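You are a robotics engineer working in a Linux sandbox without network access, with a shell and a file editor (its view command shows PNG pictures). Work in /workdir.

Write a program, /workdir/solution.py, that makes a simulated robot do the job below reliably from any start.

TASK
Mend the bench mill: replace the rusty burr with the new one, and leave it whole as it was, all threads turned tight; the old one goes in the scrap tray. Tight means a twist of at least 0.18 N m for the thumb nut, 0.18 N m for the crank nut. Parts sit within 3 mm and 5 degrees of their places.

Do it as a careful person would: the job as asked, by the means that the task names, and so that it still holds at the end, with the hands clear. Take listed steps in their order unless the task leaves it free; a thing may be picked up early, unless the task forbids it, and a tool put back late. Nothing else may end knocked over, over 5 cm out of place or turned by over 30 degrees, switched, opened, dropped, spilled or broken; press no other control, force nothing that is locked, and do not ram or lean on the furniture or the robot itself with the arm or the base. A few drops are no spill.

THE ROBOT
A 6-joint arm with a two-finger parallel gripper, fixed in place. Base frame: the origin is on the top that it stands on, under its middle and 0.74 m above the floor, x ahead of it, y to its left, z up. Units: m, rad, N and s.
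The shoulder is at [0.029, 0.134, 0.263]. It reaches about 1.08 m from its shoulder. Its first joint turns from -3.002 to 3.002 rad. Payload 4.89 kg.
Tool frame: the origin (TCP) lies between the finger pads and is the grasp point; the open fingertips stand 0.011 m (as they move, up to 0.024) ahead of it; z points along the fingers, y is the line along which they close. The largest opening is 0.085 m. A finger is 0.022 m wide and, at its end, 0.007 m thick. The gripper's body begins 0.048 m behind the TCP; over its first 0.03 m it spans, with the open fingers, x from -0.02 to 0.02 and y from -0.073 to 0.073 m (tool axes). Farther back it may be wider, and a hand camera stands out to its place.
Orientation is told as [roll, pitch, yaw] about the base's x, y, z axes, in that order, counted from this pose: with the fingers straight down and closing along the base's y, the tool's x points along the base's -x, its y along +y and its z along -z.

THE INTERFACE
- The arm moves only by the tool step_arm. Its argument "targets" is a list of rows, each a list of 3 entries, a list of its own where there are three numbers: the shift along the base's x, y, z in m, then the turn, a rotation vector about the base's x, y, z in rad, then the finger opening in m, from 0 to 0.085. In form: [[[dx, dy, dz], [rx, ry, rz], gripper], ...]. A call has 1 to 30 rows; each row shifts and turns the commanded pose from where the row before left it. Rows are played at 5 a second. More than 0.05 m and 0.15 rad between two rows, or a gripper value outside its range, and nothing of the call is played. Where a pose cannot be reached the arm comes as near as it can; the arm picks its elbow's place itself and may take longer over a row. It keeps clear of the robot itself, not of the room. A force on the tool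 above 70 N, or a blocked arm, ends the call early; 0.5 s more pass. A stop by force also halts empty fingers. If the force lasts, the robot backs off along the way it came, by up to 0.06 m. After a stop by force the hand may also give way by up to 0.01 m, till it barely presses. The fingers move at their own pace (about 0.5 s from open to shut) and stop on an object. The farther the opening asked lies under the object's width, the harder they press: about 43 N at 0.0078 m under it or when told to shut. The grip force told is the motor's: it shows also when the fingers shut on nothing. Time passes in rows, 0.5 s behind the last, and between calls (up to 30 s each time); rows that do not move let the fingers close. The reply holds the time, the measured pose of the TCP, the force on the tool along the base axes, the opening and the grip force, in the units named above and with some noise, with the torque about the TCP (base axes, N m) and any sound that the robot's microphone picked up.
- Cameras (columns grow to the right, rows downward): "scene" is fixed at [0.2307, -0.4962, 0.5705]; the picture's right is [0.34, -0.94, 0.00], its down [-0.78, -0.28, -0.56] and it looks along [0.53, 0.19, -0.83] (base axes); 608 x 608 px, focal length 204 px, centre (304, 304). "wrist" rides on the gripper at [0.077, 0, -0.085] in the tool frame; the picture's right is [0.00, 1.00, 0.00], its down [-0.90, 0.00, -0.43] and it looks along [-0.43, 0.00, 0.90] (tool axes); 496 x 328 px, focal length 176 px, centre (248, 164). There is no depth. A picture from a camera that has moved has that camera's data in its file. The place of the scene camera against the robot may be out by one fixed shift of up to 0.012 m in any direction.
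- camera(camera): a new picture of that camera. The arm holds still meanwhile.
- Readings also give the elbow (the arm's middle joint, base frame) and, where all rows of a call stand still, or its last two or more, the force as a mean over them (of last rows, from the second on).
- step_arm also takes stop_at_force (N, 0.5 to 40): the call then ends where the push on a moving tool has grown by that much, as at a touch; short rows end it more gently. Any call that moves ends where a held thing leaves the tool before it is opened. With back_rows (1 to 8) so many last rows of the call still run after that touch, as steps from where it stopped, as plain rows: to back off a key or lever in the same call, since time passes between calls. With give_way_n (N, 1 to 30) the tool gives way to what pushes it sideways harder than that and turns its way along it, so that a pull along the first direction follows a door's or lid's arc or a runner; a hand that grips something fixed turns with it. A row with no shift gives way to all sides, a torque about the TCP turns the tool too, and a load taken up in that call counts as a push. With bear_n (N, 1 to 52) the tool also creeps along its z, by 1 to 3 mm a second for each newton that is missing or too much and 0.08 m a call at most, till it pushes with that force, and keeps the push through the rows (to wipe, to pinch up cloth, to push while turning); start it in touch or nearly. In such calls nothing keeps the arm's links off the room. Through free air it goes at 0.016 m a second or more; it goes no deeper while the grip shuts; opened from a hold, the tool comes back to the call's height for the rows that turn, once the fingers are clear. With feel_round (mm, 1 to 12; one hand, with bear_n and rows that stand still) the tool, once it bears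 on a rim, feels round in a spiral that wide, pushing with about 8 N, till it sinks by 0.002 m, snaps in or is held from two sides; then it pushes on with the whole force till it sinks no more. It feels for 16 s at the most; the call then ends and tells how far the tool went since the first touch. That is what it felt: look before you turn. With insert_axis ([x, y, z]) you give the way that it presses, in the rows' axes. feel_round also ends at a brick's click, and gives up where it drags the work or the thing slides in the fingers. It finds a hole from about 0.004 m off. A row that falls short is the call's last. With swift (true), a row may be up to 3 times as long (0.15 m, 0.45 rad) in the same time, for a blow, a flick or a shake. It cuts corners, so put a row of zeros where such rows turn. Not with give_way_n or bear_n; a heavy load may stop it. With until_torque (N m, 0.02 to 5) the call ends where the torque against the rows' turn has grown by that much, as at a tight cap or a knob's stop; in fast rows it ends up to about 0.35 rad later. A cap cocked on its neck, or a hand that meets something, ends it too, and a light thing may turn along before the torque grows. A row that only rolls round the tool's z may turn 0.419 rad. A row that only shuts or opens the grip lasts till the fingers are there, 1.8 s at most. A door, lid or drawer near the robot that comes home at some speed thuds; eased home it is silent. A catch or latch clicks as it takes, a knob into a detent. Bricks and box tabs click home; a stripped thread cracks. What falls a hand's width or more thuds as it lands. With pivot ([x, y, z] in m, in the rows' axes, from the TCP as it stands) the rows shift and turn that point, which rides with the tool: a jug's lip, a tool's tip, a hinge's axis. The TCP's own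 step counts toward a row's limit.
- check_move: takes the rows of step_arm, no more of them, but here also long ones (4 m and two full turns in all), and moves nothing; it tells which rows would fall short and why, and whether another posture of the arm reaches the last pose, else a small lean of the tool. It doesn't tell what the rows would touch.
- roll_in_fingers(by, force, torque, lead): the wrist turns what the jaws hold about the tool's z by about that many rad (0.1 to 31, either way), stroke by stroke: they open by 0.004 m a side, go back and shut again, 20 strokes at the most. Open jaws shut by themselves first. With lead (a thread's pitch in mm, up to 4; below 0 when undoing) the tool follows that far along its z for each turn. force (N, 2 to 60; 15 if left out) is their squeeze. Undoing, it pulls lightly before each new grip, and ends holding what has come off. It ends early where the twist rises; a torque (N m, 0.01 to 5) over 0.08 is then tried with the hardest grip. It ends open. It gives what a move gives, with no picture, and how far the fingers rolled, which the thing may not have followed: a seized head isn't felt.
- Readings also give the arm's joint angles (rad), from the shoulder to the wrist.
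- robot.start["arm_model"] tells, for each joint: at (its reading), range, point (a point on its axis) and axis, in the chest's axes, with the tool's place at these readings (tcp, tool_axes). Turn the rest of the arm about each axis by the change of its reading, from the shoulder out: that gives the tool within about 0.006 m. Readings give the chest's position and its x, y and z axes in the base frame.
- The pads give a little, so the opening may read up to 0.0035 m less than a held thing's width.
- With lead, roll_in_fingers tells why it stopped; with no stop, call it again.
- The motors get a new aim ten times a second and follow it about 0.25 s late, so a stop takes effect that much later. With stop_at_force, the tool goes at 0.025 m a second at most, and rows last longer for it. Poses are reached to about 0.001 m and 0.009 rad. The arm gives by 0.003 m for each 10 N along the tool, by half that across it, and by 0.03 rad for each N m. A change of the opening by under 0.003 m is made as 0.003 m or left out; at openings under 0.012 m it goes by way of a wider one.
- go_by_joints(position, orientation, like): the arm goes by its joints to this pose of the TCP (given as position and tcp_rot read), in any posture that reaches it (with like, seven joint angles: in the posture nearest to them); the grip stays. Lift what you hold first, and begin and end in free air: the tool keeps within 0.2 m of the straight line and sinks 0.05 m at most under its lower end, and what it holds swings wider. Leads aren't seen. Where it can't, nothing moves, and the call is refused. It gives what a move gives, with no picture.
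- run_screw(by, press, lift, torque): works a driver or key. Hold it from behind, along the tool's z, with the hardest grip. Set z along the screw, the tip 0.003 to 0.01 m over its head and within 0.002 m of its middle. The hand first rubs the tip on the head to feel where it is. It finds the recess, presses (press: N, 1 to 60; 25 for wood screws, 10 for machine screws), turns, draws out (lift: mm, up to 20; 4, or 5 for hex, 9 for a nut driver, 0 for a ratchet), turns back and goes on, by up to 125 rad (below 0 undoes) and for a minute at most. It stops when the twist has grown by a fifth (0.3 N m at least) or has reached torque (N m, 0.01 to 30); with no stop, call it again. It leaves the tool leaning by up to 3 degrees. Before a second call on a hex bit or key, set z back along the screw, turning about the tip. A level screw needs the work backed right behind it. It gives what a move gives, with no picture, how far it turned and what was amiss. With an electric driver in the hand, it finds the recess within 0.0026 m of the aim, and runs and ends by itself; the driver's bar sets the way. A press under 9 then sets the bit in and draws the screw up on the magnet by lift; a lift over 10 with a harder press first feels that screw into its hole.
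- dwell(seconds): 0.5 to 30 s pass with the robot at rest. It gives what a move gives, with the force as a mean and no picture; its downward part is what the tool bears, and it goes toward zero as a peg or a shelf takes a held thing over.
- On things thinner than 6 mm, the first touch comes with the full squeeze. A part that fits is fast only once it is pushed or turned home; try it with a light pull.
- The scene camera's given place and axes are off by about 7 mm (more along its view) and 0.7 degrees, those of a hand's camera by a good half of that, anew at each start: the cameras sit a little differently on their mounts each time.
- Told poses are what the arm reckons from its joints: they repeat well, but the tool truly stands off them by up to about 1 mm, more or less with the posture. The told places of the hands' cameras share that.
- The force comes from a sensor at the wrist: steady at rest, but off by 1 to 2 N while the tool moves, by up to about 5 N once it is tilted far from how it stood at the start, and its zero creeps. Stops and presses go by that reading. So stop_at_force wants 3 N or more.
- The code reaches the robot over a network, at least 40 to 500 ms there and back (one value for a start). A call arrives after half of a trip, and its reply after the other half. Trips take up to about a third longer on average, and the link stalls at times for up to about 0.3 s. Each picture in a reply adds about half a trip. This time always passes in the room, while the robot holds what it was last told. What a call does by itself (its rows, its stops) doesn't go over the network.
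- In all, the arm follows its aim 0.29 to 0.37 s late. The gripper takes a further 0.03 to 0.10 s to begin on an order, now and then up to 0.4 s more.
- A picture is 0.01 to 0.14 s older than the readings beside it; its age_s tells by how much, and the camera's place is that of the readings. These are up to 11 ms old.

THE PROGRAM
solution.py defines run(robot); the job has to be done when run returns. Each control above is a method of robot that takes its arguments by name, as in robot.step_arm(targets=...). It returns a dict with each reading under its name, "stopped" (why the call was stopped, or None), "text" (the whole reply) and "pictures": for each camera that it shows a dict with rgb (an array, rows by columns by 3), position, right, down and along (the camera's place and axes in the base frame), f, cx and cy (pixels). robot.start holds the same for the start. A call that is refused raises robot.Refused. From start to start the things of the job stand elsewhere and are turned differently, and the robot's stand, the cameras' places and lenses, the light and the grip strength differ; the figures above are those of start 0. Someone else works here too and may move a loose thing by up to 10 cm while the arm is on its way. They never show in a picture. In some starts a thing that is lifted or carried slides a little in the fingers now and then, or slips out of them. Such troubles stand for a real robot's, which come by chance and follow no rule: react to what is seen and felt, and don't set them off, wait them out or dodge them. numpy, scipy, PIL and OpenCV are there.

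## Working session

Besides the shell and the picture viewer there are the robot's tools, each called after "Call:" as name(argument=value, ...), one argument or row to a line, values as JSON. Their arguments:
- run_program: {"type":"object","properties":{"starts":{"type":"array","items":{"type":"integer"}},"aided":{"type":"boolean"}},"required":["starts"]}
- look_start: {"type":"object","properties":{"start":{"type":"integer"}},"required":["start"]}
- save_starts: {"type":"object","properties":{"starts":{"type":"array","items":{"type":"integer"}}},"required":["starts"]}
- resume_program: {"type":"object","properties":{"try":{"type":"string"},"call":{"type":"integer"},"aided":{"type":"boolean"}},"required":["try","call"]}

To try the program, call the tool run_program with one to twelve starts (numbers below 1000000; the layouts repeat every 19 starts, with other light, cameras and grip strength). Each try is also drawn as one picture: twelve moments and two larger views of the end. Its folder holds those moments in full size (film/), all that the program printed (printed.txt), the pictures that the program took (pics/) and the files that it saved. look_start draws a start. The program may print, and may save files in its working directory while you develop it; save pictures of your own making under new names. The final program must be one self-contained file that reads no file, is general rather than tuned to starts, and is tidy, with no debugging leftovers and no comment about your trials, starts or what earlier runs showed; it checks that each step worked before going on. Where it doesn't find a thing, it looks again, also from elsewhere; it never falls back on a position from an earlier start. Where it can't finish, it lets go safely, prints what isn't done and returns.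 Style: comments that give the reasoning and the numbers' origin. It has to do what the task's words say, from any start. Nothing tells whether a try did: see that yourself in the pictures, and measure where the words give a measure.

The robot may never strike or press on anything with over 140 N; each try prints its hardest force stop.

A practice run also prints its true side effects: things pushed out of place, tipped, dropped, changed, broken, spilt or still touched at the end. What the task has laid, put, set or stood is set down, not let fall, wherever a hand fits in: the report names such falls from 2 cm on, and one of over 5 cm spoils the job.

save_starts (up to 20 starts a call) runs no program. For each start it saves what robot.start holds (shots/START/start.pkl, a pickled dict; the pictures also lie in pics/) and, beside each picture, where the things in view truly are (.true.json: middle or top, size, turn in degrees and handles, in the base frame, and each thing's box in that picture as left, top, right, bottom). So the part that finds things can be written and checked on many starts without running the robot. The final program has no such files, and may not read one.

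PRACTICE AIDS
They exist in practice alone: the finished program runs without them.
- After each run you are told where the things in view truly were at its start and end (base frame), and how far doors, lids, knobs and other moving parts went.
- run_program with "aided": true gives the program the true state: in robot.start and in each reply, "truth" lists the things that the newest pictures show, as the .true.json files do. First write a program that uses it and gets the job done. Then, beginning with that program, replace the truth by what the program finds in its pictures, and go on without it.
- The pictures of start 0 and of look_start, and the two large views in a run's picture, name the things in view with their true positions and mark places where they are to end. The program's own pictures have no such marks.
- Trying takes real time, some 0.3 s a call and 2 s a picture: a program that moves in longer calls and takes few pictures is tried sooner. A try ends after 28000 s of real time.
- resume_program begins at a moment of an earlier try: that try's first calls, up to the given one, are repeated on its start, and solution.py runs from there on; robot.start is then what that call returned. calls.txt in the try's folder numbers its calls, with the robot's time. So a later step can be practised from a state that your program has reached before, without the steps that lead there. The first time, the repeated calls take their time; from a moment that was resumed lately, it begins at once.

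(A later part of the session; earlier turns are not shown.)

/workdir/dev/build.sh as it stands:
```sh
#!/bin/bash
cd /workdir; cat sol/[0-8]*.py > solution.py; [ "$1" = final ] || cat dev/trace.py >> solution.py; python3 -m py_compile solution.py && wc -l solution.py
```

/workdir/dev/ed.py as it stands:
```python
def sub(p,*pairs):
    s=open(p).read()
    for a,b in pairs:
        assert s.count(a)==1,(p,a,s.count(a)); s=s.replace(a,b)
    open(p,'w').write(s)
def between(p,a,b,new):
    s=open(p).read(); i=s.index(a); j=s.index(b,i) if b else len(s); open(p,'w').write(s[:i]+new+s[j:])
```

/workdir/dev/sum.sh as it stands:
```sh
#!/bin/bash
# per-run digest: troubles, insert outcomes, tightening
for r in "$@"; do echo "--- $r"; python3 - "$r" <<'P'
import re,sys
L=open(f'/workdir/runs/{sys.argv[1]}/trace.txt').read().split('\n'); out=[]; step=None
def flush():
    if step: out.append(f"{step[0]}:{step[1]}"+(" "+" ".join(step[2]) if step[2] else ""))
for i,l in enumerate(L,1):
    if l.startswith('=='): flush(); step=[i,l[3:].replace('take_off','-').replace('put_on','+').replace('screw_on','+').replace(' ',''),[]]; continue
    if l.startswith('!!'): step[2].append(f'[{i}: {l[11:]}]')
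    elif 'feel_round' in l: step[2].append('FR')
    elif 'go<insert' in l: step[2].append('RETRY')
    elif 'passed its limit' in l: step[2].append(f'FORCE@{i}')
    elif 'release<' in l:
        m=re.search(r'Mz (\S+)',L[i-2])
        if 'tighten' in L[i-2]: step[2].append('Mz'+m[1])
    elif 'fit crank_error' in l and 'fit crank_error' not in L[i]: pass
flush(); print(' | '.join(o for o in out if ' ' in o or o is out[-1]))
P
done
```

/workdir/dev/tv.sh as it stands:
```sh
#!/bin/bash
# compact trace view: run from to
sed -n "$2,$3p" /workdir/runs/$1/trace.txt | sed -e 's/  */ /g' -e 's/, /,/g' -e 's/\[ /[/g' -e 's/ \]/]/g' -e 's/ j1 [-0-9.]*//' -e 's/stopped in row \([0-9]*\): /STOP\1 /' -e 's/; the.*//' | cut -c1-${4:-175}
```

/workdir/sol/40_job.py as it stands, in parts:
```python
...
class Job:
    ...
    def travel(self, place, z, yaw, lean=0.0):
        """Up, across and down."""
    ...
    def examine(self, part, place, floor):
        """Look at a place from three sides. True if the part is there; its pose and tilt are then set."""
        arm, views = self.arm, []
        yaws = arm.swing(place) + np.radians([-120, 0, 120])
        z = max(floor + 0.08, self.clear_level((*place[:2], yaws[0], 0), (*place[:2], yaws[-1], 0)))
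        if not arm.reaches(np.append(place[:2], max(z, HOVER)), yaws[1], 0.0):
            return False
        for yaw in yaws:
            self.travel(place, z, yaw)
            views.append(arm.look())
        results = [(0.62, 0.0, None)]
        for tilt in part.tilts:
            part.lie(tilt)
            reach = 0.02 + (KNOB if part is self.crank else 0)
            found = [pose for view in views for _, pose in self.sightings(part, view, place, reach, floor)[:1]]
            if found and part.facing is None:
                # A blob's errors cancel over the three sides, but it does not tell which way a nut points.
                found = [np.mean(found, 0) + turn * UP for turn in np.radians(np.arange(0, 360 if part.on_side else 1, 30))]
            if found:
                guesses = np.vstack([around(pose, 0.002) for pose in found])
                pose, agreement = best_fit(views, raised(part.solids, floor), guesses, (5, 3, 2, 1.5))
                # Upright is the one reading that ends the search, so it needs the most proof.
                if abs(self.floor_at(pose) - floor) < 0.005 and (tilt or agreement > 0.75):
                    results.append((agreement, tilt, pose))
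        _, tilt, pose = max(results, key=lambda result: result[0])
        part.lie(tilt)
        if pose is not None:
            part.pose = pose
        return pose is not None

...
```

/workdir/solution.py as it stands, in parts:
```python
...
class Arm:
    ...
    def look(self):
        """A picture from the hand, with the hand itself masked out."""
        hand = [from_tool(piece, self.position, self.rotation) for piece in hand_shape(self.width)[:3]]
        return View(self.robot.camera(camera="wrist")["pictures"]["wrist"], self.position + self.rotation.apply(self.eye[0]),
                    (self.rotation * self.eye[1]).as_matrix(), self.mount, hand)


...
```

```bash
cd /workdir; for r in runs/030_*; do echo $r; grep -n '@@\|!!' $r/trace.txt | cut -c1-230; done
```

```text
runs/030_start100
90:@@ throw crank nut 0.2 0
93:!! TROUBLE the crank nut thrown
119:@@ examine #71 crank nut floor 0.076 False tilt 0 [ 521.5 -464.6   37.2] [] truth [([0.595, -0.546, 0.012], 16.0, 90)]
143:@@ examine #79 crank nut floor 0.10400000000000001 False tilt 0 [ 521.5 -464.6   37.2] [0.17, 0.27, 0.37, 0.23] truth [([0.595, -0.546, 0.012], 16.0, 90)]
167:@@ examine #87 crank nut floor 0.0 True tilt 90 [ 594.  -544.4  107.5] [0.37, 0.47, 0.72, 0.48] truth [([0.595, -0.546, 0.012], 16.0, 90)]
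207:@@ examine #112 crank nut floor 0.0 True tilt 90 [ 340.3 -252.9   69.7] [0.43, 0.63, 0.9, 0.43] truth [([0.34, -0.256, 0.012], -21.0, 90)]
247:@@ examine #135 crank nut floor 0.0 True tilt 0 [ 340.6 -252.7    0. ] [0.95, 0.59, 0.61, 0.77] truth [([0.34, -0.252, 0.008], 48.0, 0)]
261:@@ throw crank nut 0.22 0
264:!! TROUBLE the crank nut thrown
294:@@ examine #158 crank nut floor 0.10400000000000001 False tilt 0 [ 516.2 -319.1   54. ] [0.23, 0.29, 0.35, 0.23] truth [([0.202, -0.089, 0.008], 146.0, 180)]
318:@@ examine #166 crank nut floor 0.10400000000000001 False tilt 0 [ 516.2 -319.1   54. ] [0.25, 0.25, 0.27, 0.21] truth [([0.202, -0.089, 0.008], 146.0, 180)]
338:@@ examine #174 crank nut floor 0.0 False tilt 0 [ 516.2 -319.1   54. ] [] truth [([0.202, -0.089, 0.008], 146.0, 180)]
367:@@ examine #184 crank nut floor 0.10400000000000001 False tilt 0 [ 516.2 -319.1   54. ] [0.24, 0.33, 0.35, 0.25] truth [([0.202, -0.089, 0.008], 146.0, 180)]
391:@@ examine #192 crank nut floor 0.10400000000000001 False tilt 0 [ 516.2 -319.1   54. ] [0.19, 0.27, 0.39, 0.3] truth [([0.202, -0.089, 0.008], 146.0, 180)]
416:@@ examine #202 crank nut floor 0.0 False tilt 0 [ 516.2 -319.1   54. ] [] truth [([0.202, -0.089, 0.008], 146.0, 180)]
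437:@@ examine #211 crank nut floor 0.0 False tilt 0 [ 516.2 -319.1   54. ] [] truth [([0.202, -0.089, 0.008], 146.0, 180)]
468:@@ examine #223 crank nut floor 0.0 False tilt 0 [ 516.2 -319.1   54. ] [0.17, 0.21, 0.32, 0.24] truth [([0.202, -0.089, 0.008], 146.0, 180)]
493:@@ examine #232 crank nut floor 0.0 False tilt 0 [ 516.2 -319.1   54. ] [0.16, 0.24, 0.28, 0.2] truth [([0.202, -0.089, 0.008], 146.0, 180)]
513:@@ examine #240 crank nut floor 0.0 False tilt 0 [ 516.2 -319.1   54. ] [] truth [([0.202, -0.089, 0.008], 146.0, 180)]
520:!! TROUBLE the arm did not get to where it was sent
550:@@ examine #255 crank nut floor 0.10400000000000001 False tilt 0 [ 516.2 -319.1   54. ] [0.22, 0.3, 0.34, 0.21] truth [([0.202, -0.089, 0.008], 146.0, 180)]
570:@@ examine #263 crank nut floor 0.0 False tilt 0 [ 516.2 -319.1   54. ] [] truth [([0.202, -0.089, 0.008], 146.0, 180)]
594:@@ examine #271 crank nut floor 0.10400000000000001 False tilt 0 [ 516.2 -319.1   54. ] [0.21, 0.27, 0.27, 0.21] truth [([0.202, -0.089, 0.008], 146.0, 180)]
623:@@ examine #281 crank nut floor 0.10400000000000001 False tilt 0 [ 516.2 -319.1   54. ] [0.28, 0.33, 0.35, 0.32] truth [([0.202, -0.089, 0.008], 146.0, 180)]
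647:@@ examine #289 crank nut floor 0.10400000000000001 False tilt 0 [ 516.2 -319.1   54. ] [0.16, 0.27, 0.33, 0.26] truth [([0.202, -0.089, 0.008], 146.0, 180)]
674:@@ examine #301 crank nut floor 0.0 False tilt 0 [ 516.2 -319.1   54. ] [] truth [([0.202, -0.089, 0.008], 146.0, 180)]
694:@@ examine #309 crank nut floor 0.0 False tilt 0 [ 516.2 -319.1   54. ] [] truth [([0.202, -0.089, 0.008], 146.0, 180)]
723:@@ examine #319 crank nut floor 0.0 False tilt 0 [ 516.2 -319.1   54. ] [0.2, 0.3, 0.27, 0.16] truth [([0.202, -0.089, 0.008], 146.0, 180)]
747:@@ examine #327 crank nut floor 0.10400000000000001 False tilt 0 [ 516.2 -319.1   54. ] [0.17, 0.28, 0.37, 0.19] truth [([0.202, -0.089, 0.008], 146.0, 180)]
767:@@ examine #335 crank nut floor 0.0 False tilt 0 [ 516.2 -319.1   54. ] [] truth [([0.202, -0.089, 0.008], 146.0, 180)]
774:!! TROUBLE the arm did not get to where it was sent
804:@@ examine #350 crank nut floor 0.10400000000000001 False tilt 0 [ 516.2 -319.1   54. ] [0.27, 0.34, 0.37, 0.21] truth [([0.202, -0.089, 0.008], 146.0, 180)]
824:@@ examine #358 crank nut floor 0.0 False tilt 0 [ 516.2 -319.1   54. ] [] truth [([0.202, -0.089, 0.008], 146.0, 180)]
848:@@ examine #366 crank nut floor 0.10400000000000001 False tilt 0 [ 516.2 -319.1   54. ] [0.2, 0.2, 0.27, 0.18] truth [([0.202, -0.089, 0.008], 146.0, 180)]
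877:@@ examine #376 crank nut floor 0.10400000000000001 False tilt 0 [ 516.2 -319.1   54. ] [0.29, 0.3, 0.35, 0.26] truth [([0.202, -0.089, 0.008], 146.0, 180)]
901:@@ examine #384 crank nut floor 0.10400000000000001 False tilt 0 [ 516.2 -319.1   54. ] [0.25, 0.3, 0.32, 0.33] truth [([0.202, -0.089, 0.008], 146.0, 180)]
928:@@ examine #396 crank nut floor 0.0 False tilt 0 [ 516.2 -319.1   54. ] [] truth [([0.202, -0.089, 0.008], 146.0, 180)]
948:@@ examine #404 crank nut floor 0.0 False tilt 0 [ 516.2 -319.1   54. ] [] truth [([0.202, -0.089, 0.008], 146.0, 180)]
979:@@ examine #416 crank nut floor 0.0 False tilt 0 [ 516.2 -319.1   54. ] [0.23, 0.26, 0.34, 0.27] truth [([0.202, -0.089, 0.008], 146.0, 180)]
1000:@@ examine #425 crank nut floor 0.0 False tilt 0 [ 516.2 -319.1   54. ] [] truth [([0.202, -0.089, 0.008], 146.0, 180)]
1024:@@ examine #433 crank nut floor 0.0 False tilt 0 [ 516.2 -319.1   54. ] [0.18, 0.2, 0.26, 0.16] truth [([0.202, -0.089, 0.008], 146.0, 180)]
1031:!! TROUBLE the arm did not get to where it was sent
1032:!! TROUBLE eight tries at a step failed
1033:@@ FAILED eight tries at a step failed
1056:@@ throw crank 0.2 0
1059:!! TROUBLE the crank thrown
1091:@@ examine #468 crank floor 0.0 True tilt 86 [ 558.  -470.6  111.8] [0.28, 0.84, 0.57] truth [([0.6, -0.458, 0.012], -159.0, 86)]
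1094:!! TROUBLE the fingers met something on the way down to the crank
1128:@@ examine #484 crank floor 0.0 True tilt 86 [ 558.2 -467.5  111.1] [0.31, 0.8, 0.54] truth [([0.6, -0.455, 0.012], -159.0, 86)]
1131:!! TROUBLE the fingers met something on the way down to the crank
1164:@@ examine #499 crank floor 0.0 True tilt 86 [ 558.  -465.   110.3] [0.44, 0.87, 0.75] truth [([0.6, -0.454, 0.012], -160.0, 86)]
1202:@@ examine #520 crank floor 0.0 True tilt 86 [ 321.3 -211.4   61.9] [0.44, 0.92, 0.18] truth [([0.357, -0.235, 0.012], 152.0, 86)]
1244:@@ examine #543 crank floor 0.0 True tilt 0 [ 395.3 -250.6   61.9] [0.97, 0.35, 0.36] truth [([0.358, -0.23, 0.019], 151.0, 0)]
1257:@@ throw crank 0.12 0.6
1260:!! TROUBLE the crank thrown
1294:@@ examine #567 crank floor 0.0 True tilt 0 [ 412.3 -247.5  132.9] [0.97, 0.29, 0.33] truth [([0.381, -0.276, 0.019], -137.0, 0)]
1299:!! TROUBLE the crank is not where the fingers shut
1334:@@ examine #586 crank floor 0.0 True tilt 0 [ 429.2 -189.6  120. ] [0.9, 0.37, 0.37] truth [([0.392, -0.21, 0.019], -150.0, 0)]
1430:@@ throw thumb nut 0.2 0
1433:!! TROUBLE the thumb nut thrown
1465:@@ examine #694 thumb nut floor 0.0 True tilt 0 [ 469.4 -283.2    0. ] [0.88, 0.6, 0.56, 0.81] truth [([0.415, -0.402, 0.112], 24.0, 0), ([0.469, -0.283, 0.008], 33.0, 0)]
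1469:!! TROUBLE the fingers met something on the way down to the thumb nut
1502:@@ examine #712 thumb nut floor 0.0 True tilt 0 [ 469.3 -283.4    0. ] [0.86, 0.6, 0.55, 0.75] truth [([0.415, -0.402, 0.112], 24.0, 0), ([0.469, -0.283, 0.008], 33.0, 0)]
1525:@@ throw thumb nut 0.2 0
1528:!! TROUBLE the thumb nut thrown
1558:@@ examine #746 thumb nut floor 0.0 True tilt 90 [ 526.8 -438.7  183.2] [0.66, 0.65, 0.71, 0.59] truth [([0.415, -0.402, 0.112], 24.0, 0), ([0.53, -0.438, 0.012], -87.0, 90)]
1559:!! TROUBLE the hand has no room at the thumb nut
1591:@@ examine #759 thumb nut floor 0.0 True tilt 90 [ 527.1 -438.7  182.5] [0.66, 0.67, 0.7, 0.65] truth [([0.415, -0.402, 0.112], 24.0, 0), ([0.53, -0.438, 0.012], -87.0, 90)]
1592:!! TROUBLE the hand has no room at the thumb nut
1624:@@ examine #772 thumb nut floor 0.0 True tilt 90 [ 526.7 -439.1  185.6] [0.66, 0.63, 0.77, 0.62] truth [([0.415, -0.402, 0.112], 24.0, 0), ([0.53, -0.438, 0.012], -87.0, 90)]
1625:!! TROUBLE the hand has no room at the thumb nut
1626:!! TROUBLE eight tries at a step failed
1627:@@ FAILED eight tries at a step failed
1715:@@ throw thumb nut 0.2 0
1718:!! TROUBLE the thumb nut thrown
1751:@@ examine #871 thumb nut floor 0.0 False tilt 0 [ 380.8 -417.    27. ] [0.35, 0.41, 0.42, 0.34] truth [([0.271, -0.636, 0.008], 19.0, 0), ([0.53, -0.438, 0.012], -87.0, 90)]
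1778:@@ examine #883 thumb nut floor 0.0 False tilt 0 [ 380.8 -417.    27. ] [] truth [([0.271, -0.636, 0.008], 19.0, 0), ([0.53, -0.438, 0.012], -87.0, 90)]
1802:@@ examine #891 thumb nut floor 0.0 True tilt 90 [ 526.7 -438.9  184.8] [0.62, 0.63, 0.84, 0.62] truth [([0.271, -0.636, 0.008], 19.0, 0), ([0.53, -0.438, 0.012], -87.0, 90)]
1803:!! TROUBLE the hand has no room at the thumb nut
1835:@@ examine #904 thumb nut floor 0.0 True tilt 90 [ 527.7 -437.8    2.5] [0.65, 0.64, 0.7, 0.59] truth [([0.271, -0.636, 0.008], 19.0, 0), ([0.53, -0.438, 0.012], -87.0, 90)]
1836:!! TROUBLE the hand has no room at the thumb nut
1868:@@ examine #917 thumb nut floor 0.0 True tilt 90 [ 527.3 -438.3  181. ] [0.63, 0.67, 0.74, 0.59] truth [([0.271, -0.636, 0.008], 19.0, 0), ([0.53, -0.438, 0.012], -87.0, 90)]
1869:!! TROUBLE the hand has no room at the thumb nut
1870:!! TROUBLE eight tries at a step failed
1871:@@ FAILED eight tries at a step failed
runs/030_start101
92:@@ throw crank nut 0.2 0
95:!! TROUBLE the crank nut thrown
126:@@ examine #74 crank nut floor 0.0 True tilt 0 [ 514.1 -565.4    0. ] [1.0, 0.54, 0.56, 0.67] truth [([0.514, -0.565, 0.008], -145.0, 0)]
138:@@ throw crank nut 0.22 0
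141:!! TROUBLE the crank nut thrown
171:@@ examine #95 crank nut floor 0.10400000000000001 False tilt 0 [ 561.6 -326.7   45.8] [0.14, 0.27, 0.32, 0.27] truth [([0.546, -0.159, 0.008], -145.0, 0)]
196:@@ examine #104 crank nut floor 0.0 True tilt 0 [ 545.8 -159.8    0. ] [0.97, 0.61, 0.59, 0.76] truth [([0.546, -0.159, 0.008], -145.0, 0)]
210:@@ throw crank nut 0.15 0
213:!! TROUBLE the crank nut thrown
245:@@ examine #129 crank nut floor 0.0 True tilt 0 [ 545.9 -160.3    0. ] [0.97, 0.66, 0.57, 0.72] truth [([0.546, -0.16, 0.008], -141.0, 0)]
270:@@ throw crank 0.2 0
273:!! TROUBLE the crank thrown
305:@@ examine #162 crank floor 0.0 False tilt 0 [ 597.8 -236.8  503. ] [0.69, 0.32, 0.22] truth [([0.58, -0.254, 0.024], -125.0, 6)]
325:@@ examine #170 crank floor 0.0 True tilt 0 [ 603.7 -221.2  503.2] [0.79, 0.39, 0.28] truth [([0.58, -0.254, 0.024], -125.0, 6)]
337:@@ throw crank 0.12 0.6
340:!! TROUBLE the crank thrown
372:@@ examine #191 crank floor 0.0 False tilt 0 [ 603.5 -222.   684.6] [0.36, 0.35, 0.31] truth [([0.618, -0.267, 0.024], 57.0, 6)]
392:@@ examine #199 crank floor 0.0 False tilt 0 [ 603.5 -222.   684.6] [0.56, 0.37, 0.32] truth [([0.618, -0.267, 0.024], 57.0, 6)]
412:@@ examine #207 crank floor 0.0 False tilt 0 [ 603.5 -222.   684.6] [0.49, 0.31, 0.33] truth [([0.618, -0.267, 0.024], 57.0, 6)]
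454:@@ examine #219 crank floor 0.0 False tilt 0 [ 603.5 -222.   684.6] [0.38, 0.32, 0.31] truth [([0.618, -0.267, 0.024], 57.0, 6)]
485:@@ examine #229 crank floor 0.0 False tilt 0 [ 603.5 -222.   684.6] [0.61, 0.36, 0.33] truth [([0.618, -0.267, 0.024], 57.0, 6)]
497:!! TROUBLE the crank is nowhere to be seen
529:@@ examine #242 crank floor 0.0 False tilt 0 [ 603.5 -222.   684.6] [0.34, 0.37, 0.3] truth [([0.618, -0.267, 0.024], 57.0, 6)]
549:@@ examine #250 crank floor 0.0 False tilt 0 [ 603.5 -222.   684.6] [0.54, 0.36, 0.35] truth [([0.618, -0.267, 0.024], 57.0, 6)]
569:@@ examine #258 crank floor 0.0 False tilt 0 [ 603.5 -222.   684.6] [0.48, 0.33, 0.33] truth [([0.618, -0.267, 0.024], 57.0, 6)]
600:@@ examine #268 crank floor 0.0 False tilt 0 [ 603.5 -222.   684.6] [0.37, 0.34, 0.37] truth [([0.618, -0.267, 0.024], 57.0, 6)]
642:@@ examine #280 crank floor 0.0 False tilt 0 [ 603.5 -222.   684.6] [0.59, 0.4, 0.36] truth [([0.618, -0.267, 0.024], 57.0, 6)]
654:!! TROUBLE the crank is nowhere to be seen
686:@@ examine #293 crank floor 0.0 False tilt 0 [ 603.5 -222.   684.6] [0.35, 0.36, 0.32] truth [([0.618, -0.267, 0.024], 57.0, 6)]
706:@@ examine #301 crank floor 0.0 False tilt 0 [ 603.5 -222.   684.6] [0.57, 0.32, 0.36] truth [([0.618, -0.267, 0.024], 57.0, 6)]
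726:@@ examine #309 crank floor 0.0 False tilt 0 [ 603.5 -222.   684.6] [0.61, 0.33, 0.31] truth [([0.618, -0.267, 0.024], 57.0, 6)]
757:@@ examine #319 crank floor 0.0 False tilt 0 [ 603.5 -222.   684.6] [0.59, 0.42, 0.32] truth [([0.618, -0.267, 0.024], 57.0, 6)]
810:@@ examine #333 crank floor 0.0 False tilt 0 [ 603.5 -222.   684.6] [0.51, 0.3, 0.32] truth [([0.618, -0.267, 0.024], 57.0, 6)]
811:!! TROUBLE the crank is nowhere to be seen
812:!! TROUBLE eight tries at a step failed
813:@@ FAILED eight tries at a step failed
882:!! TROUBLE the place for the thumb nut is not clear
900:@@ throw thumb nut 0.2 0
903:!! TROUBLE the thumb nut thrown
933:@@ examine #428 thumb nut floor 0.0 False tilt 0 [ 568.4 -275.5  166.9] [0.39, 0.51, 0.54, 0.44] truth [([0.432, -0.307, 0.112], -24.0, 0), ([0.667, -0.289, 0.011], 117.0, 52)]
957:@@ examine #436 thumb nut floor 0.0 True tilt 50 [ 664.  -289.6  197.7] [0.59, 0.89, 0.64, 0.48] truth [([0.432, -0.307, 0.112], -24.0, 0), ([0.667, -0.289, 0.011], 117.0, 52)]
960:!! TROUBLE the fingers met something on the way down to the thumb nut
991:@@ examine #451 thumb nut floor 0.0 True tilt 50 [ 664.2 -290.   194.9] [0.65, 0.94, 0.66, 0.5] truth [([0.432, -0.307, 0.112], -24.0, 0), ([0.667, -0.289, 0.011], 117.0, 52)]
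994:!! TROUBLE the fingers met something on the way down to the thumb nut
1026:@@ examine #467 thumb nut floor 0.0 True tilt 50 [ 664.4 -289.9  196.4] [0.57, 0.89, 0.63, 0.48] truth [([0.432, -0.307, 0.112], -24.0, 0), ([0.667, -0.289, 0.011], 117.0, 52)]
1029:!! TROUBLE the fingers met something on the way down to the thumb nut
1030:!! TROUBLE eight tries at a step failed
1031:@@ FAILED eight tries at a step failed
1117:@@ throw thumb nut 0.2 0
1120:!! TROUBLE the thumb nut thrown
1151:@@ examine #565 thumb nut floor 0.0 True tilt 180 [ 301.7 -286.2    0. ] [0.6, 0.55, 0.53, 0.91] truth []
1187:@@ examine #584 thumb nut floor 0.0 True tilt 90 [ 298.7 -285.1   59.5] [0.57, 0.63, 0.8, 0.54] truth [([0.298, -0.287, 0.012], -30.0, 90), ([0.667, -0.289, 0.011], 117.0, 52)]
1223:@@ examine #603 thumb nut floor 0.0 True tilt 0 [ 299. -285.    0.] [0.95, 0.54, 0.61, 0.7] truth [([0.299, -0.285, 0.008], 37.0, 0), ([0.667, -0.289, 0.011], 117.0, 52)]
1235:@@ throw thumb nut 0.15 0
1238:!! TROUBLE the thumb nut thrown
1268:@@ examine #624 thumb nut floor 0.0 True tilt 0 [ 335.4 -347.     0. ] [0.93, 0.66, 0.56, 0.75] truth [([0.336, -0.347, 0.008], -50.0, 0), ([0.667, -0.289, 0.011], 117.0, 52)]
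```

```bash
cd /workdir; grep -o -n "('leaflet'[^)]*)" runs/030_start100/trace.txt | head; dev/tv.sh 030_start100 513 524 170; grep -n "slipped" runs/*/trace.txt | cut -c1-120
```

```text
3:('leaflet', [0.645, -0.078, 0.133], 17.0, 0)
219:('leaflet', [0.66, -0.078, 0.133], 16.0, 0)
@@ examine #240 crank nut floor 0.0 False tilt 0 [516.2 -319.1 54.] [] truth [([0.202,-0.089,0.008],146.0,180)]
#241 649.2 go<travel [429.4 -214.5 450.2] [-0.002,-0.001,-0.887] F [0.4,0.7,-0.3] Mz -0.02 w 0.0851 
#242 PIC look_at<lookouts
 search sightings<find [(0.95,[204.0,-91.0,0.0]),(0.94,[170.0,-319.0,0.0])]
 search sightings<find [(0.87,[407.0,-395.0,0.0]),(0.83,[445.0,-369.0,0.0])]
 search sightings<find [(0.87,[407.0,-381.0,0.0]),(0.84,[441.0,-355.0,0.0])]
#244 654.9 go<travel [215.5 -97. 316.6] [-0.003,0.0,2.854] F [0.7,0.3,0.4] Mz 0.0 w 0.0851 
!! TROUBLE the arm did not get to where it was sent
#245 655.9 recover<persist [215.5 -97.1 316.7] [-0.003,0.0,2.854] F [0.9,0.4,0.5] Mz 0.0 w 0.0851 
#246 659.3 go<travel [568.4 -245.4 309.8] [0.002,-0.005,-2.183] F [0.2,0.7,-0.2] Mz 0.01 w 0.0851 
#247 660.9 feel_to<feel_to [568.2 -245.3 300.] [0.004,-0.003,-2.185] F [0.9,0.3,0.4] Mz 0.01 w 0.0851 stop_at_force 
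#248 PIC look_at<lookouts
runs/017_start20/trace.txt:190:!! TROUBLE the hopper slipped out of the fingers
runs/017_start20/trace.txt:457:!! TROUBLE the crank slipped out of the fingers
runs/023_start105/trace.txt:312:!! TROUBLE the hopper slipped out of the fingers
runs/024_start105/trace.txt:91:!! TROUBLE the crank slipped out of the fingers
runs/024_start105/trace.txt:262:!! TROUBLE the hopper slipped out of the fingers
runs/024_start106/trace.txt:91:!! TROUBLE the crank slipped out of the fingers
runs/024_start106/trace.txt:270:!! TROUBLE the hopper slipped out of the fingers
runs/025_start105/trace.txt:161:!! TROUBLE the thumb nut slipped out of the fingers
runs/025_start105/trace.txt:290:!! TROUBLE the hopper slipped out of the fingers
runs/025_start105/trace.txt:355:!! TROUBLE the rusty burr slipped out of the fingers
runs/025_start105/trace.txt:392:!! TROUBLE the rusty burr slipped out of the fingers
runs/025_start105/trace.txt:465:!! TROUBLE the new burr slipped out of the fingers
runs/025_start105/trace.txt:518:!! TROUBLE the new burr slipped out of the fingers
runs/025_start105/trace.txt:637:!! TROUBLE the hopper slipped out of the fingers
runs/025_start106/trace.txt:161:!! TROUBLE the thumb nut slipped out of the fingers
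runs/025_start106/trace.txt:315:!! TROUBLE the hopper slipped out of the fingers
runs/025_start106/trace.txt:348:!! TROUBLE the hopper slipped out of the fingers
runs/025_start106/trace.txt:384:!! TROUBLE the rusty burr slipped out of the fingers
runs/025_start106/trace.txt:457:!! TROUBLE the new burr slipped out of the fingers
runs/025_start106/trace.txt:552:!! TROUBLE the hopper slipped out of the fingers
runs/025_start106/trace.txt:793:!! TROUBLE the thumb nut slipped out of the fingers
runs/028_start106/trace.txt:305:!! TROUBLE the new burr slipped out of the fingers
runs/028_start106/trace.txt:380:!! TROUBLE the hopper slipped out of the fingers
runs/028_start106/trace.txt:572:!! TROUBLE the thumb nut slipped out of the fingers
```

```bash
cd /workdir; python3 - <<'P'
exec(open('dev/ed.py').read())
sub('sol/40_job.py',
('''        for yaw in yaws:
            self.travel(place, z, yaw)
            views.append(arm.look())
        results =''','''        try:
            for yaw in yaws:
                self.travel(place, z, yaw)
                views.append(arm.look())
        except Trouble:     # the hand cannot get there, but other places are still worth a look
            return False
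        results ='''))
P
dev/build.sh; tail -3 solution.py
```

```text
1441 solution.py
_run=run
def run(robot):
    _run(_Spy(robot)); print('sim end', _J['job'].arm.now['time_s'])
```

Call:
run_program(
  starts=[200,201,202,203,204,205,206,207,208,209],
)

```text
start 200: the program ran to its end; ended at 1411 s after 547 calls; force stops 0; side effects: none; picture: runs/031_start200/film.png
truly, at the start (base frame, m): bench mill middle [0.427, -0.364, 0.089], turned -25.0 degrees; grinding cone middle [0.427, -0.364, 0.086], turned -25.0 degrees; burr middle [0.212, -0.544, 0.011], turned -171.0 degrees; copper hopper middle [0.427, -0.364, 0.123], turned -25.0 degrees; mill crank middle [0.445, -0.325, 0.172], turned 65.0 degrees; thumb nut middle [0.362, -0.334, 0.112], turned -25.0 degrees; thumb nut middle [0.493, -0.394, 0.112], turned -25.0 degrees; crank nut middle [0.427, -0.364, 0.174], turned -25.0 degrees; rusty burr middle [0.427, -0.364, 0.087], turned -25.0 degrees; burr scrap top [0.652, -0.38, 0.004], turned 0.0 degrees; leaflet middle [0.499, -0.085, 0.133], turned 8.0 degrees
truly, at the end (base frame, m): bench mill middle [0.427, -0.363, 0.089], turned -25.0 degrees; burr middle [0.428, -0.363, 0.087], turned 98.0 degrees; copper hopper middle [0.427, -0.363, 0.123], turned -25.0 degrees; mill crank middle [0.445, -0.325, 0.172], turned 65.0 degrees; thumb nut middle [0.362, -0.333, 0.112], turned 7.0 degrees; thumb nut middle [0.493, -0.393, 0.112], turned -152.0 degrees; crank nut middle [0.427, -0.363, 0.174], turned 145.0 degrees; rusty burr middle [0.65, -0.377, 0.015], turned -39.0 degrees; burr scrap top [0.652, -0.38, 0.004], turned 0.0 degrees; leaflet middle [0.499, -0.085, 0.133], turned 8.0 degrees
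Trouble: the hopper slipped out of the fingers.
Trouble: the thumb nut is not where the fingers shut.
The mill has its new burr and is whole again; the rusty burr is in the tray.
sim end 1411.0

start 201: the program ran to its end; ended at 1210 s after 564 calls; force stops 0; side effects: none; picture: runs/031_start201/film.png
truly, at the start (base frame, m): bench mill middle [0.468, -0.348, 0.089], turned 13.0 degrees; grinding cone middle [0.468, -0.348, 0.086], turned 13.0 degrees; burr middle [0.268, -0.341, 0.011], turned 102.0 degrees; copper hopper middle [0.468, -0.348, 0.123], turned 13.0 degrees; mill crank middle [0.459, -0.307, 0.173], turned 103.0 degrees; thumb nut middle [0.398, -0.365, 0.112], turned 13.0 degrees; thumb nut middle [0.538, -0.331, 0.112], turned 13.0 degrees; crank nut middle [0.468, -0.348, 0.174], turned 13.0 degrees; rusty burr middle [0.468, -0.348, 0.087], turned 13.0 degrees; burr scrap top [0.702, -0.38, 0.004], turned 0.0 degrees; scrap tray middle [0.702, -0.38, 0.013], turned 0.0 degrees; leaflet middle [0.645, -0.07, 0.133], turned -1.0 degrees; white grounds cup middle [0.587, -0.595, 0.019], turned -14.0 degrees
truly, at the end (base frame, m): bench mill middle [0.468, -0.348, 0.089], turned 13.0 degrees; grinding cone middle [0.468, -0.348, 0.086], turned 13.0 degrees; burr middle [0.268, -0.341, 0.011], turned 102.0 degrees; copper hopper middle [0.268, -0.189, 0.025], turned -70.0 degrees; mill crank middle [0.365, -0.187, 0.019], turned 95.0 degrees; thumb nut middle [0.529, -0.488, 0.008], turned 17.0 degrees; thumb nut middle [0.628, -0.268, 0.008], turned 68.0 degrees; crank nut middle [0.589, -0.468, 0.008], turned -129.0 degrees; rusty burr middle [0.709, -0.247, 0.011], turned -18.0 degrees; burr scrap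 top [0.702, -0.38, 0.004], turned 0.0 degrees; leaflet middle [0.645, -0.07, 0.133], turned -1.0 degrees
Trouble: the place for the rusty burr is not clear.
Trouble: the place for the rusty burr is not clear.
Trouble: the place for the rusty burr is not clear.
Trouble: the place for the rusty burr is not clear.
Trouble: the place for the rusty burr is not clear.
Trouble: the place for the rusty burr is not clear.
Trouble: the place for the rusty burr is not clear.
Trouble: the place for the rusty burr is not clear.
The job is not done: eight tries at a step failed. crank nut: table, not mill, crank: table, not mill, thumb nut: table, not mill, thumb nut: table, not mill, hopper: table, not mill, rusty burr: hand, not tray, new burr: table, not mill
sim end 1210.0

start 202: the program ran to its end; ended at 1534 s after 672 calls; force stops 0; side effects: none; picture: runs/031_start202/film.png
truly, at the start (base frame, m): bench mill middle [0.491, -0.35, 0.089], turned -46.0 degrees; grinding cone middle [0.491, -0.35, 0.086], turned -46.0 degrees; burr middle [0.258, -0.474, 0.011], turned -59.0 degrees; copper hopper middle [0.491, -0.35, 0.123], turned -46.0 degrees; mill crank middle [0.522, -0.32, 0.173], turned 44.0 degrees; thumb nut middle [0.441, -0.298, 0.112], turned -46.0 degrees; thumb nut middle [0.541, -0.402, 0.112], turned -46.0 degrees; crank nut middle [0.491, -0.35, 0.174], turned -46.0 degrees; rusty burr middle [0.491, -0.35, 0.087], turned -46.0 degrees; burr scrap top [0.752, -0.33, 0.004], turned 0.0 degrees; leaflet middle [0.615, -0.059, 0.133], turned 2.0 degrees
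truly, at the end (base frame, m): bench mill middle [0.491, -0.349, 0.089], turned -46.0 degrees; burr middle [0.49, -0.349, 0.087], turned -129.0 degrees; copper hopper middle [0.491, -0.349, 0.123], turned -46.0 degrees; mill crank middle [0.521, -0.32, 0.172], turned 43.0 degrees; thumb nut middle [0.441, -0.297, 0.112], turned -13.0 degrees; thumb nut middle [0.541, -0.401, 0.112], turned -117.0 degrees; crank nut middle [0.491, -0.349, 0.174], turned 118.0 degrees; rusty burr middle [0.751, -0.328, 0.015], turned -58.0 degrees; burr scrap top [0.752, -0.33, 0.004], turned 0.0 degrees; leaflet middle [0.615, -0.059, 0.133], turned 2.0 degrees
Trouble: the scrap tray is nowhere to be seen.
The mill has its new burr and is whole again; the rusty burr is in the tray.
sim end 1534.3

start 203: the program ran to its end; ended at 784 s after 365 calls; force stops 0; side effects: none; picture: runs/031_start203/film.png
truly, at the start (base frame, m): bench mill middle [0.423, -0.287, 0.089], turned -2.0 degrees; grinding cone middle [0.423, -0.287, 0.086], turned -2.0 degrees; burr middle [0.307, -0.491, 0.011], turned -45.0 degrees; copper hopper middle [0.423, -0.287, 0.123], turned -2.0 degrees; mill crank middle [0.424, -0.245, 0.173], turned 88.0 degrees; thumb nut middle [0.351, -0.285, 0.112], turned -2.0 degrees; thumb nut middle [0.495, -0.289, 0.112], turned -2.0 degrees; crank nut middle [0.423, -0.287, 0.174], turned -2.0 degrees; rusty burr middle [0.423, -0.287, 0.087], turned -2.0 degrees; burr scrap top [0.652, -0.33, 0.004], turned 0.0 degrees
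truly, at the end (base frame, m): bench mill middle [0.423, -0.286, 0.089], turned -2.0 degrees; grinding cone middle [0.423, -0.286, 0.086], turned -2.0 degrees; burr middle [0.307, -0.491, 0.011], turned -45.0 degrees; copper hopper middle [0.423, -0.286, 0.123], turned -2.0 degrees; mill crank middle [0.501, -0.434, 0.019], turned -172.0 degrees; thumb nut middle [0.415, -0.212, 0.014], turned 128.0 degrees; thumb nut middle [0.583, -0.207, 0.008], turned 75.0 degrees; crank nut middle [0.303, -0.147, 0.008], turned -179.0 degrees; rusty burr middle [0.423, -0.286, 0.087], turned -2.0 degrees; burr scrap top [0.652, -0.33, 0.004], turned 0.0 degrees; leaflet middle [0.635, -0.029, 0.133], turned 11.0 degrees
Trouble: the thumb nut slipped out of the fingers.
Trouble: the hand has no room at the thumb nut.
Trouble: the hand has no room at the thumb nut.
Trouble: the hand has no room at the thumb nut.
Trouble: the hand has no room at the thumb nut.
Trouble: the hand has no room at the thumb nut.
Trouble: the hand has no room at the thumb nut.
Trouble: the hand has no room at the thumb nut.
The job is not done: eight tries at a step failed. crank nut: table, not mill, crank: table, not mill, thumb nut: table, not mill, thumb nut: lost, not mill, rusty burr: mill, not tray, new burr: table, not mill
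sim end 784.0

start 204: the program ran to its end; ended at 1713 s after 693 calls; force stops 0; side effects: none; picture: runs/031_start204/film.png
truly, at the start (base frame, m): bench mill middle [0.505, -0.275, 0.089], turned -4.0 degrees; burr middle [0.418, -0.522, 0.011], turned -90.0 degrees; copper hopper middle [0.505, -0.275, 0.123], turned -4.0 degrees; mill crank middle [0.508, -0.233, 0.173], turned 86.0 degrees; thumb nut middle [0.433, -0.271, 0.112], turned -4.0 degrees; thumb nut middle [0.577, -0.28, 0.112], turned -4.0 degrees; crank nut middle [0.505, -0.275, 0.174], turned -4.0 degrees; rusty burr middle [0.505, -0.275, 0.087], turned -4.0 degrees; burr scrap top [0.752, -0.33, 0.004], turned 0.0 degrees
truly, at the end (base frame, m): bench mill middle [0.505, -0.274, 0.089], turned -4.0 degrees; burr middle [0.505, -0.275, 0.087], turned 171.0 degrees; copper hopper middle [0.505, -0.274, 0.123], turned -4.0 degrees; mill crank middle [0.508, -0.232, 0.172], turned 85.0 degrees; thumb nut middle [0.433, -0.269, 0.112], turned -61.0 degrees; thumb nut middle [0.577, -0.279, 0.112], turned -10.0 degrees; crank nut middle [0.505, -0.274, 0.174], turned 154.0 degrees; rusty burr middle [0.75, -0.333, 0.015], turned -3.0 degrees; burr scrap top [0.752, -0.33, 0.004], turned 0.0 degrees; leaflet middle [0.654, -0.013, 0.133], turned -12.0 degrees
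Trouble: the scrap tray is nowhere to be seen.
Trouble: the scrap tray is nowhere to be seen.
Trouble: the thumb nut is not where the fingers shut.
The mill has its new burr and is whole again; the rusty burr is in the tray.
sim end 1713.2

start 205: the program ran to its end; ended at 1282 s after 505 calls; force stops 0; side effects: none; picture: runs/031_start205/film.png
truly, at the start (base frame, m): bench mill middle [0.321, -0.345, 0.089], turned 22.0 degrees; grinding cone middle [0.321, -0.345, 0.086], turned 22.0 degrees; burr middle [0.102, -0.339, 0.011], turned 72.0 degrees; copper hopper middle [0.321, -0.345, 0.123], turned 22.0 degrees; mill crank middle [0.305, -0.306, 0.173], turned 112.0 degrees; thumb nut middle [0.255, -0.373, 0.112], turned 22.0 degrees; thumb nut middle [0.388, -0.318, 0.112], turned 22.0 degrees; crank nut middle [0.321, -0.345, 0.174], turned 22.0 degrees; rusty burr middle [0.321, -0.345, 0.087], turned 22.0 degrees; burr scrap top [0.602, -0.33, 0.004], turned 0.0 degrees; leaflet middle [0.497, -0.052, 0.133], turned -7.0 degrees
truly, at the end (base frame, m): bench mill middle [0.32, -0.342, 0.089], turned 22.0 degrees; grinding cone middle [0.32, -0.342, 0.086], turned 22.0 degrees; burr middle [0.321, -0.342, 0.087], turned -5.0 degrees; copper hopper middle [0.32, -0.343, 0.123], turned 23.0 degrees; mill crank middle [0.304, -0.304, 0.172], turned 112.0 degrees; thumb nut middle [0.254, -0.37, 0.112], turned 8.0 degrees; thumb nut middle [0.387, -0.315, 0.112], turned 30.0 degrees; crank nut middle [0.32, -0.342, 0.174], turned -170.0 degrees; rusty burr middle [0.602, -0.329, 0.015], turned 20.0 degrees; burr scrap top [0.602, -0.33, 0.004], turned 0.0 degrees; leaflet middle [0.497, -0.052, 0.133], turned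 -7.0 degrees
The mill has its new burr and is whole again; the rusty burr is in the tray.
sim end 1282.0

start 206: the program ran to its end; ended at 235 s after 120 calls; force stops 0; side effects: none; picture: runs/031_start206/film.png
truly, at the start (base frame, m): bench mill middle [0.462, -0.275, 0.089], turned -13.0 degrees; burr middle [0.26, -0.313, 0.011], turned -108.0 degrees; copper hopper middle [0.462, -0.275, 0.123], turned -13.0 degrees; mill crank middle [0.472, -0.233, 0.173], turned 77.0 degrees; thumb nut middle [0.392, -0.258, 0.112], turned -13.0 degrees; thumb nut middle [0.532, -0.292, 0.112], turned -13.0 degrees; crank nut middle [0.462, -0.275, 0.174], turned -13.0 degrees; rusty burr middle [0.462, -0.275, 0.087], turned -13.0 degrees; burr scrap top [0.752, -0.33, 0.004], turned 0.0 degrees
truly, at the end (base frame, m): bench mill middle [0.462, -0.275, 0.089], turned -13.0 degrees; burr middle [0.26, -0.313, 0.011], turned -108.0 degrees; copper hopper middle [0.462, -0.275, 0.123], turned -13.0 degrees; mill crank middle [0.472, -0.233, 0.173], turned 77.0 degrees; thumb nut middle [0.392, -0.258, 0.112], turned -13.0 degrees; thumb nut middle [0.532, -0.292, 0.112], turned -13.0 degrees; crank nut middle [0.462, -0.275, 0.174], turned -13.0 degrees; rusty burr middle [0.462, -0.275, 0.087], turned -13.0 degrees; burr scrap top [0.752, -0.33, 0.004], turned 0.0 degrees; leaflet middle [0.756, 0.023, 0.133], turned 1.0 degrees
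Trouble: the pictures of the mill do not agree.
Trouble: the pictures of the mill do not agree.
Trouble: the pictures of the mill do not agree.
Trouble: the pictures of the mill do not agree.
Trouble: the pictures of the mill do not agree.
Trouble: the pictures of the mill do not agree.
Trouble: the pictures of the mill do not agree.
Trouble: the pictures of the mill do not agree.
The job is not done: eight tries at a step failed. rusty burr: mill, not tray, new burr: lost, not mill
sim end 235.2

start 207: the program ran to its end; ended at 1266 s after 512 calls; force stops 0; side effects: none; picture: runs/031_start207/film.png
truly, at the start (base frame, m): bench mill middle [0.41, -0.4, 0.089], turned -33.0 degrees; grinding cone middle [0.41, -0.4, 0.086], turned -33.0 degrees; burr middle [0.205, -0.38, 0.011], turned 43.0 degrees; copper hopper middle [0.41, -0.4, 0.123], turned -33.0 degrees; mill crank middle [0.433, -0.365, 0.173], turned 57.0 degrees; thumb nut middle [0.35, -0.361, 0.112], turned -33.0 degrees; thumb nut middle [0.471, -0.439, 0.112], turned -33.0 degrees; crank nut middle [0.41, -0.4, 0.174], turned -33.0 degrees; rusty burr middle [0.41, -0.4, 0.087], turned -33.0 degrees; burr scrap top [0.652, -0.38, 0.004], turned 0.0 degrees; leaflet middle [0.52, -0.094, 0.133], turned 20.0 degrees; white grounds cup middle [0.537, -0.595, 0.019], turned -14.0 degrees; scrap tray middle [0.652, -0.38, 0.013], turned 0.0 degrees
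truly, at the end (base frame, m): bench mill middle [0.41, -0.4, 0.089], turned -33.0 degrees; grinding cone middle [0.41, -0.4, 0.086], turned -33.0 degrees; burr middle [0.41, -0.4, 0.087], turned -62.0 degrees; copper hopper middle [0.41, -0.4, 0.123], turned -33.0 degrees; mill crank middle [0.432, -0.364, 0.172], turned 57.0 degrees; thumb nut middle [0.35, -0.36, 0.112], turned -13.0 degrees; thumb nut middle [0.47, -0.439, 0.112], turned -44.0 degrees; crank nut middle [0.41, -0.4, 0.174], turned -71.0 degrees; rusty burr middle [0.65, -0.376, 0.015], turned -33.0 degrees; burr scrap top [0.652, -0.38, 0.004], turned 0.0 degrees; leaflet middle [0.52, -0.094, 0.133], turned 20.0 degrees
Trouble: the thumb nut has slid off the hand's axis.
The mill has its new burr and is whole again; the rusty burr is in the tray.
sim end 1266.3

start 208: the program ran to its end; ended at 2060 s after 764 calls; force stops 0; side effects: none; picture: runs/031_start208/film.png
truly, at the start (base frame, m): bench mill middle [0.532, -0.411, 0.089], turned 16.0 degrees; grinding cone middle [0.532, -0.411, 0.086], turned 16.0 degrees; burr middle [0.261, -0.354, 0.011], turned 57.0 degrees; copper hopper middle [0.532, -0.411, 0.123], turned 16.0 degrees; mill crank middle [0.52, -0.37, 0.173], turned 106.0 degrees; thumb nut middle [0.463, -0.431, 0.112], turned 16.0 degrees; thumb nut middle [0.601, -0.392, 0.112], turned 16.0 degrees; crank nut middle [0.532, -0.411, 0.174], turned 16.0 degrees; rusty burr middle [0.532, -0.411, 0.087], turned 16.0 degrees; burr scrap top [0.752, -0.38, 0.004], turned 0.0 degrees
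truly, at the end (base frame, m): bench mill middle [0.532, -0.41, 0.089], turned 16.0 degrees; grinding cone middle [0.532, -0.41, 0.086], turned 16.0 degrees; burr middle [0.532, -0.411, 0.087], turned -47.0 degrees; copper hopper middle [0.532, -0.41, 0.123], turned 16.0 degrees; mill crank middle [0.52, -0.369, 0.172], turned 105.0 degrees; thumb nut middle [0.462, -0.429, 0.112], turned -9.0 degrees; thumb nut middle [0.601, -0.391, 0.112], turned -83.0 degrees; crank nut middle [0.532, -0.41, 0.174], turned -151.0 degrees; rusty burr middle [0.753, -0.377, 0.015], turned -49.0 degrees; burr scrap top [0.752, -0.38, 0.004], turned 0.0 degrees; leaflet middle [0.784, -0.129, 0.133], turned 18.0 degrees
The mill has its new burr and is whole again; the rusty burr is in the tray.
sim end 2060.2

start 209: the program ran to its end; ended at 1247 s after 493 calls; force stops 0; side effects: none; picture: runs/031_start209/film.png
truly, at the start (base frame, m): bench mill middle [0.435, -0.452, 0.089], turned -5.0 degrees; grinding cone middle [0.435, -0.452, 0.086], turned -5.0 degrees; burr middle [0.264, -0.538, 0.011], turned 171.0 degrees; copper hopper middle [0.435, -0.452, 0.123], turned -5.0 degrees; mill crank middle [0.438, -0.41, 0.173], turned 85.0 degrees; thumb nut middle [0.363, -0.446, 0.112], turned -5.0 degrees; thumb nut middle [0.507, -0.458, 0.112], turned -5.0 degrees; crank nut middle [0.435, -0.452, 0.174], turned -5.0 degrees; rusty burr middle [0.435, -0.452, 0.087], turned -5.0 degrees; burr scrap top [0.652, -0.38, 0.004], turned 0.0 degrees
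truly, at the end (base frame, m): bench mill middle [0.435, -0.451, 0.089], turned -5.0 degrees; grinding cone middle [0.435, -0.451, 0.086], turned -5.0 degrees; burr middle [0.435, -0.452, 0.087], turned 91.0 degrees; copper hopper middle [0.434, -0.451, 0.123], turned -5.0 degrees; mill crank middle [0.438, -0.409, 0.172], turned 85.0 degrees; thumb nut middle [0.363, -0.445, 0.112], turned -73.0 degrees; thumb nut middle [0.507, -0.457, 0.112], turned 45.0 degrees; crank nut middle [0.435, -0.451, 0.174], turned 147.0 degrees; rusty burr middle [0.65, -0.378, 0.015], turned 25.0 degrees; burr scrap top [0.652, -0.38, 0.004], turned 0.0 degrees; leaflet middle [0.479, -0.066, 0.133], turned -4.0 degrees
The mill has its new burr and is whole again; the rusty burr is in the tray.
sim end 1246.8
```

```bash
cd /workdir; dev/sum.sh $(cd runs; ls -d 031_*); echo; dev/tv.sh 031_start206 1 22 220; echo; grep -n "search.*find_tray\|search.*search_all" runs/031_start20[124]/trace.txt | cut -c1-150 | awk 'NR%3==0' | head -50
```

```text
--- 031_start200
232:-hopper [251: the hopper slipped out of the fingers] | 353:+hopper FR RETRY FR RETRY | 391:+thumbnut FR Mz0.43 | 494:+thumbnut [511: the thumb nut is not where the fingers shut] FR Mz0.3 | 819:+crank FR | 853:+cranknut Mz0.32 | 930:withdraw
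--- 031_start201
263:scraprustyburr [286: the place for the rusty burr is not clear] [317: the place for the rusty burr is not clear] [348: the place for the rusty burr is not clear] [379: the place for the rusty burr is not clear] [410: the place for the rusty burr is not clear] [441: the place for the rusty burr is not clear] [472: the place for the rusty burr is not clear] [503: the place for the rusty burr is not clear] [504: eight tries at a step failed] | 505:withdraw
--- 031_start202
263:scraprustyburr [289: the arm did not get to where it was sent] [291: the arm did not get to where it was sent] [293: the arm did not get to where it was sent] [295: the arm did not get to where it was sent] [297: the arm did not get to where it was sent] [298: the scrap tray is nowhere to be seen] [301: the arm did not get to where it was sent] [303: the arm did not get to where it was sent] [305: the arm did not get to where it was sent] [307: the arm did not get to where it was sent] | 376:+thumbnut Mz0.35 | 473:+thumbnut Mz0.3 | 580:+crank FR | 614:+cranknut FR Mz0.29 | 700:withdraw
--- 031_start203
164:-thumbnut [231: the thumb nut slipped out of the fingers] [442: the hand has no room at the thumb nut] [654: the hand has no room at the thumb nut] [866: the hand has no room at the thumb nut] [1078: the hand has no room at the thumb nut] [1290: the hand has no room at the thumb nut] [1502: the hand has no room at the thumb nut] [1714: the hand has no room at the thumb nut] [1715: eight tries at a step failed] | 1716:withdraw
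--- 031_start204
269:scraprustyburr [298: the arm did not get to where it was sent] [300: the arm did not get to where it was sent] [302: the arm did not get to where it was sent] [304: the arm did not get to where it was sent] [306: the arm did not get to where it was sent] [307: the scrap tray is nowhere to be seen] [310: the arm did not get to where it was sent] [312: the arm did not get to where it was sent] [314: the arm did not get to where it was sent] [316: the arm did not get to where it was sent] [318: the arm did not get to where it was sent] [319: the scrap tray is nowhere to be seen] [322: the arm did not get to where it was sent] | 391:+thumbnut [411: the thumb nut is not where the fingers shut] Mz0.29 | 922:+thumbnut Mz0.26 | 1050:+cranknut Mz0.3 | 1140:withdraw
--- 031_start205
404:+thumbnut Mz0.33 | 499:+thumbnut Mz0.32 | 624:+cranknut Mz0.3 | 698:withdraw
--- 031_start206
1:survey [21: the pictures of the mill do not agree] [42: the pictures of the mill do not agree] [63: the pictures of the mill do not agree] [84: the pictures of the mill do not agree] [105: the pictures of the mill do not agree] [126: the pictures of the mill do not agree] [147: the pictures of the mill do not agree] [168: the pictures of the mill do not agree] [169: eight tries at a step failed] | 170:withdraw
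--- 031_start207
347:+thumbnut [378: the thumb nut has slid off the hand's axis] Mz0.38 | 481:+thumbnut Mz0.31 | 605:+cranknut Mz0.29 | 680:withdraw
--- 031_start208
358:+thumbnut FR Mz0.3 | 469:+thumbnut Mz0.28 | 594:+cranknut FR Mz0.28 | 846:+cranknut Mz0.31 | 1009:+cranknut Mz0.28 | 1084:withdraw
--- 031_start209
316:+hopper FR | 347:+thumbnut FR Mz0.27 | 445:+thumbnut Mz0.27 | 570:+cranknut Mz0.27 | 646:withdraw

== survey
#1 5.0 go<travel [580.3 0.6 450.1] [0.0,-0.002,0.0] F [0.1,0.1,0.1] Mz -0.01 w 0.0853 
#2 PIC survey<persist
 search spot_mill<survey [(0.78,[468.0,-276.0,345.0]),(0.4,[472.0,-300.0,15.0])]
 fit spot_mill<survey [468. -276. 345.] -> [468.09 -272.06 346.21] 0.74 
#3 10.5 go<travel [541.5 96.2 450.5] [0.0,0.002,-1.768] F [0.0,0.2,-0.1] Mz 0.01 w 0.0853 
#4 PIC survey<persist
#5 15.0 go<travel [467.6 -272.3 450.2] [0.002,0.001,-2.601] F [-0.2,0.7,0.2] Mz 0.0 w 0.0853 
#6 PIC survey<persist
 search spot_mill<survey [(0.89,[456.0,-280.0,345.0]),(0.37,[480.0,-280.0,5.0])]
 fit spot_mill<survey [456.1 -280.1 345.] -> [457.46 -281.77 346.34] 0.92 
#7 18.6 go<travel [457.6 -281.6 250.1] [0.002,0.001,-2.601] F [0.1,0.5,0.9] Mz 0.01 w 0.0853 
#8 PIC survey<persist
#9 21.2 survey<persist [457.8 -281.5 250.1] [0.002,0.0,-1.026] F [-0.1,0.4,0.5] Mz 0.02 w 0.0853 
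#10 PIC survey<persist
#11 23.8 survey<persist [457.8 -281.7 250.1] [0.004,0.0,0.548] F [-0.1,0.3,0.9] Mz 0.01 w 0.0853 
#12 PIC survey<persist
#13 26.4 survey<persist [457.8 -281.8 250.] [0.005,0.0,2.114] F [-0.1,0.5,0.7] Mz 0.01 w 0.0853 
#14 PIC survey<persist
 fit survey<persist [457.5 -281.8 346.3] -> [455.58 -279.75 346.42] 0.61 [-0.7 4.5 5.6 10.9 -4.4 -2.2]
!! TROUBLE the pictures of the mill do not agree
#15 28.4 recover<persist [457.8 -281.8 250.] [0.005,0.0,2.112] F [-0.2,0.4,0.7] Mz 0.01 w 0.0853 

runs/031_start201/trace.txt:328:   search find_tray<scrap_in_tray [(0.9, [701.0, -379.0, 10.0])]
runs/031_start201/trace.txt:421:   search find_tray<scrap_in_tray [(0.89, [701.0, -383.0, 170.0])]
runs/031_start202/trace.txt:266:   search find_tray<scrap_in_tray [(0.93, [751.0, -330.0, 10.0])]
runs/031_start204/trace.txt:273:   search find_tray<scrap_in_tray [(0.91, [750.0, -334.0, 10.0])]
```

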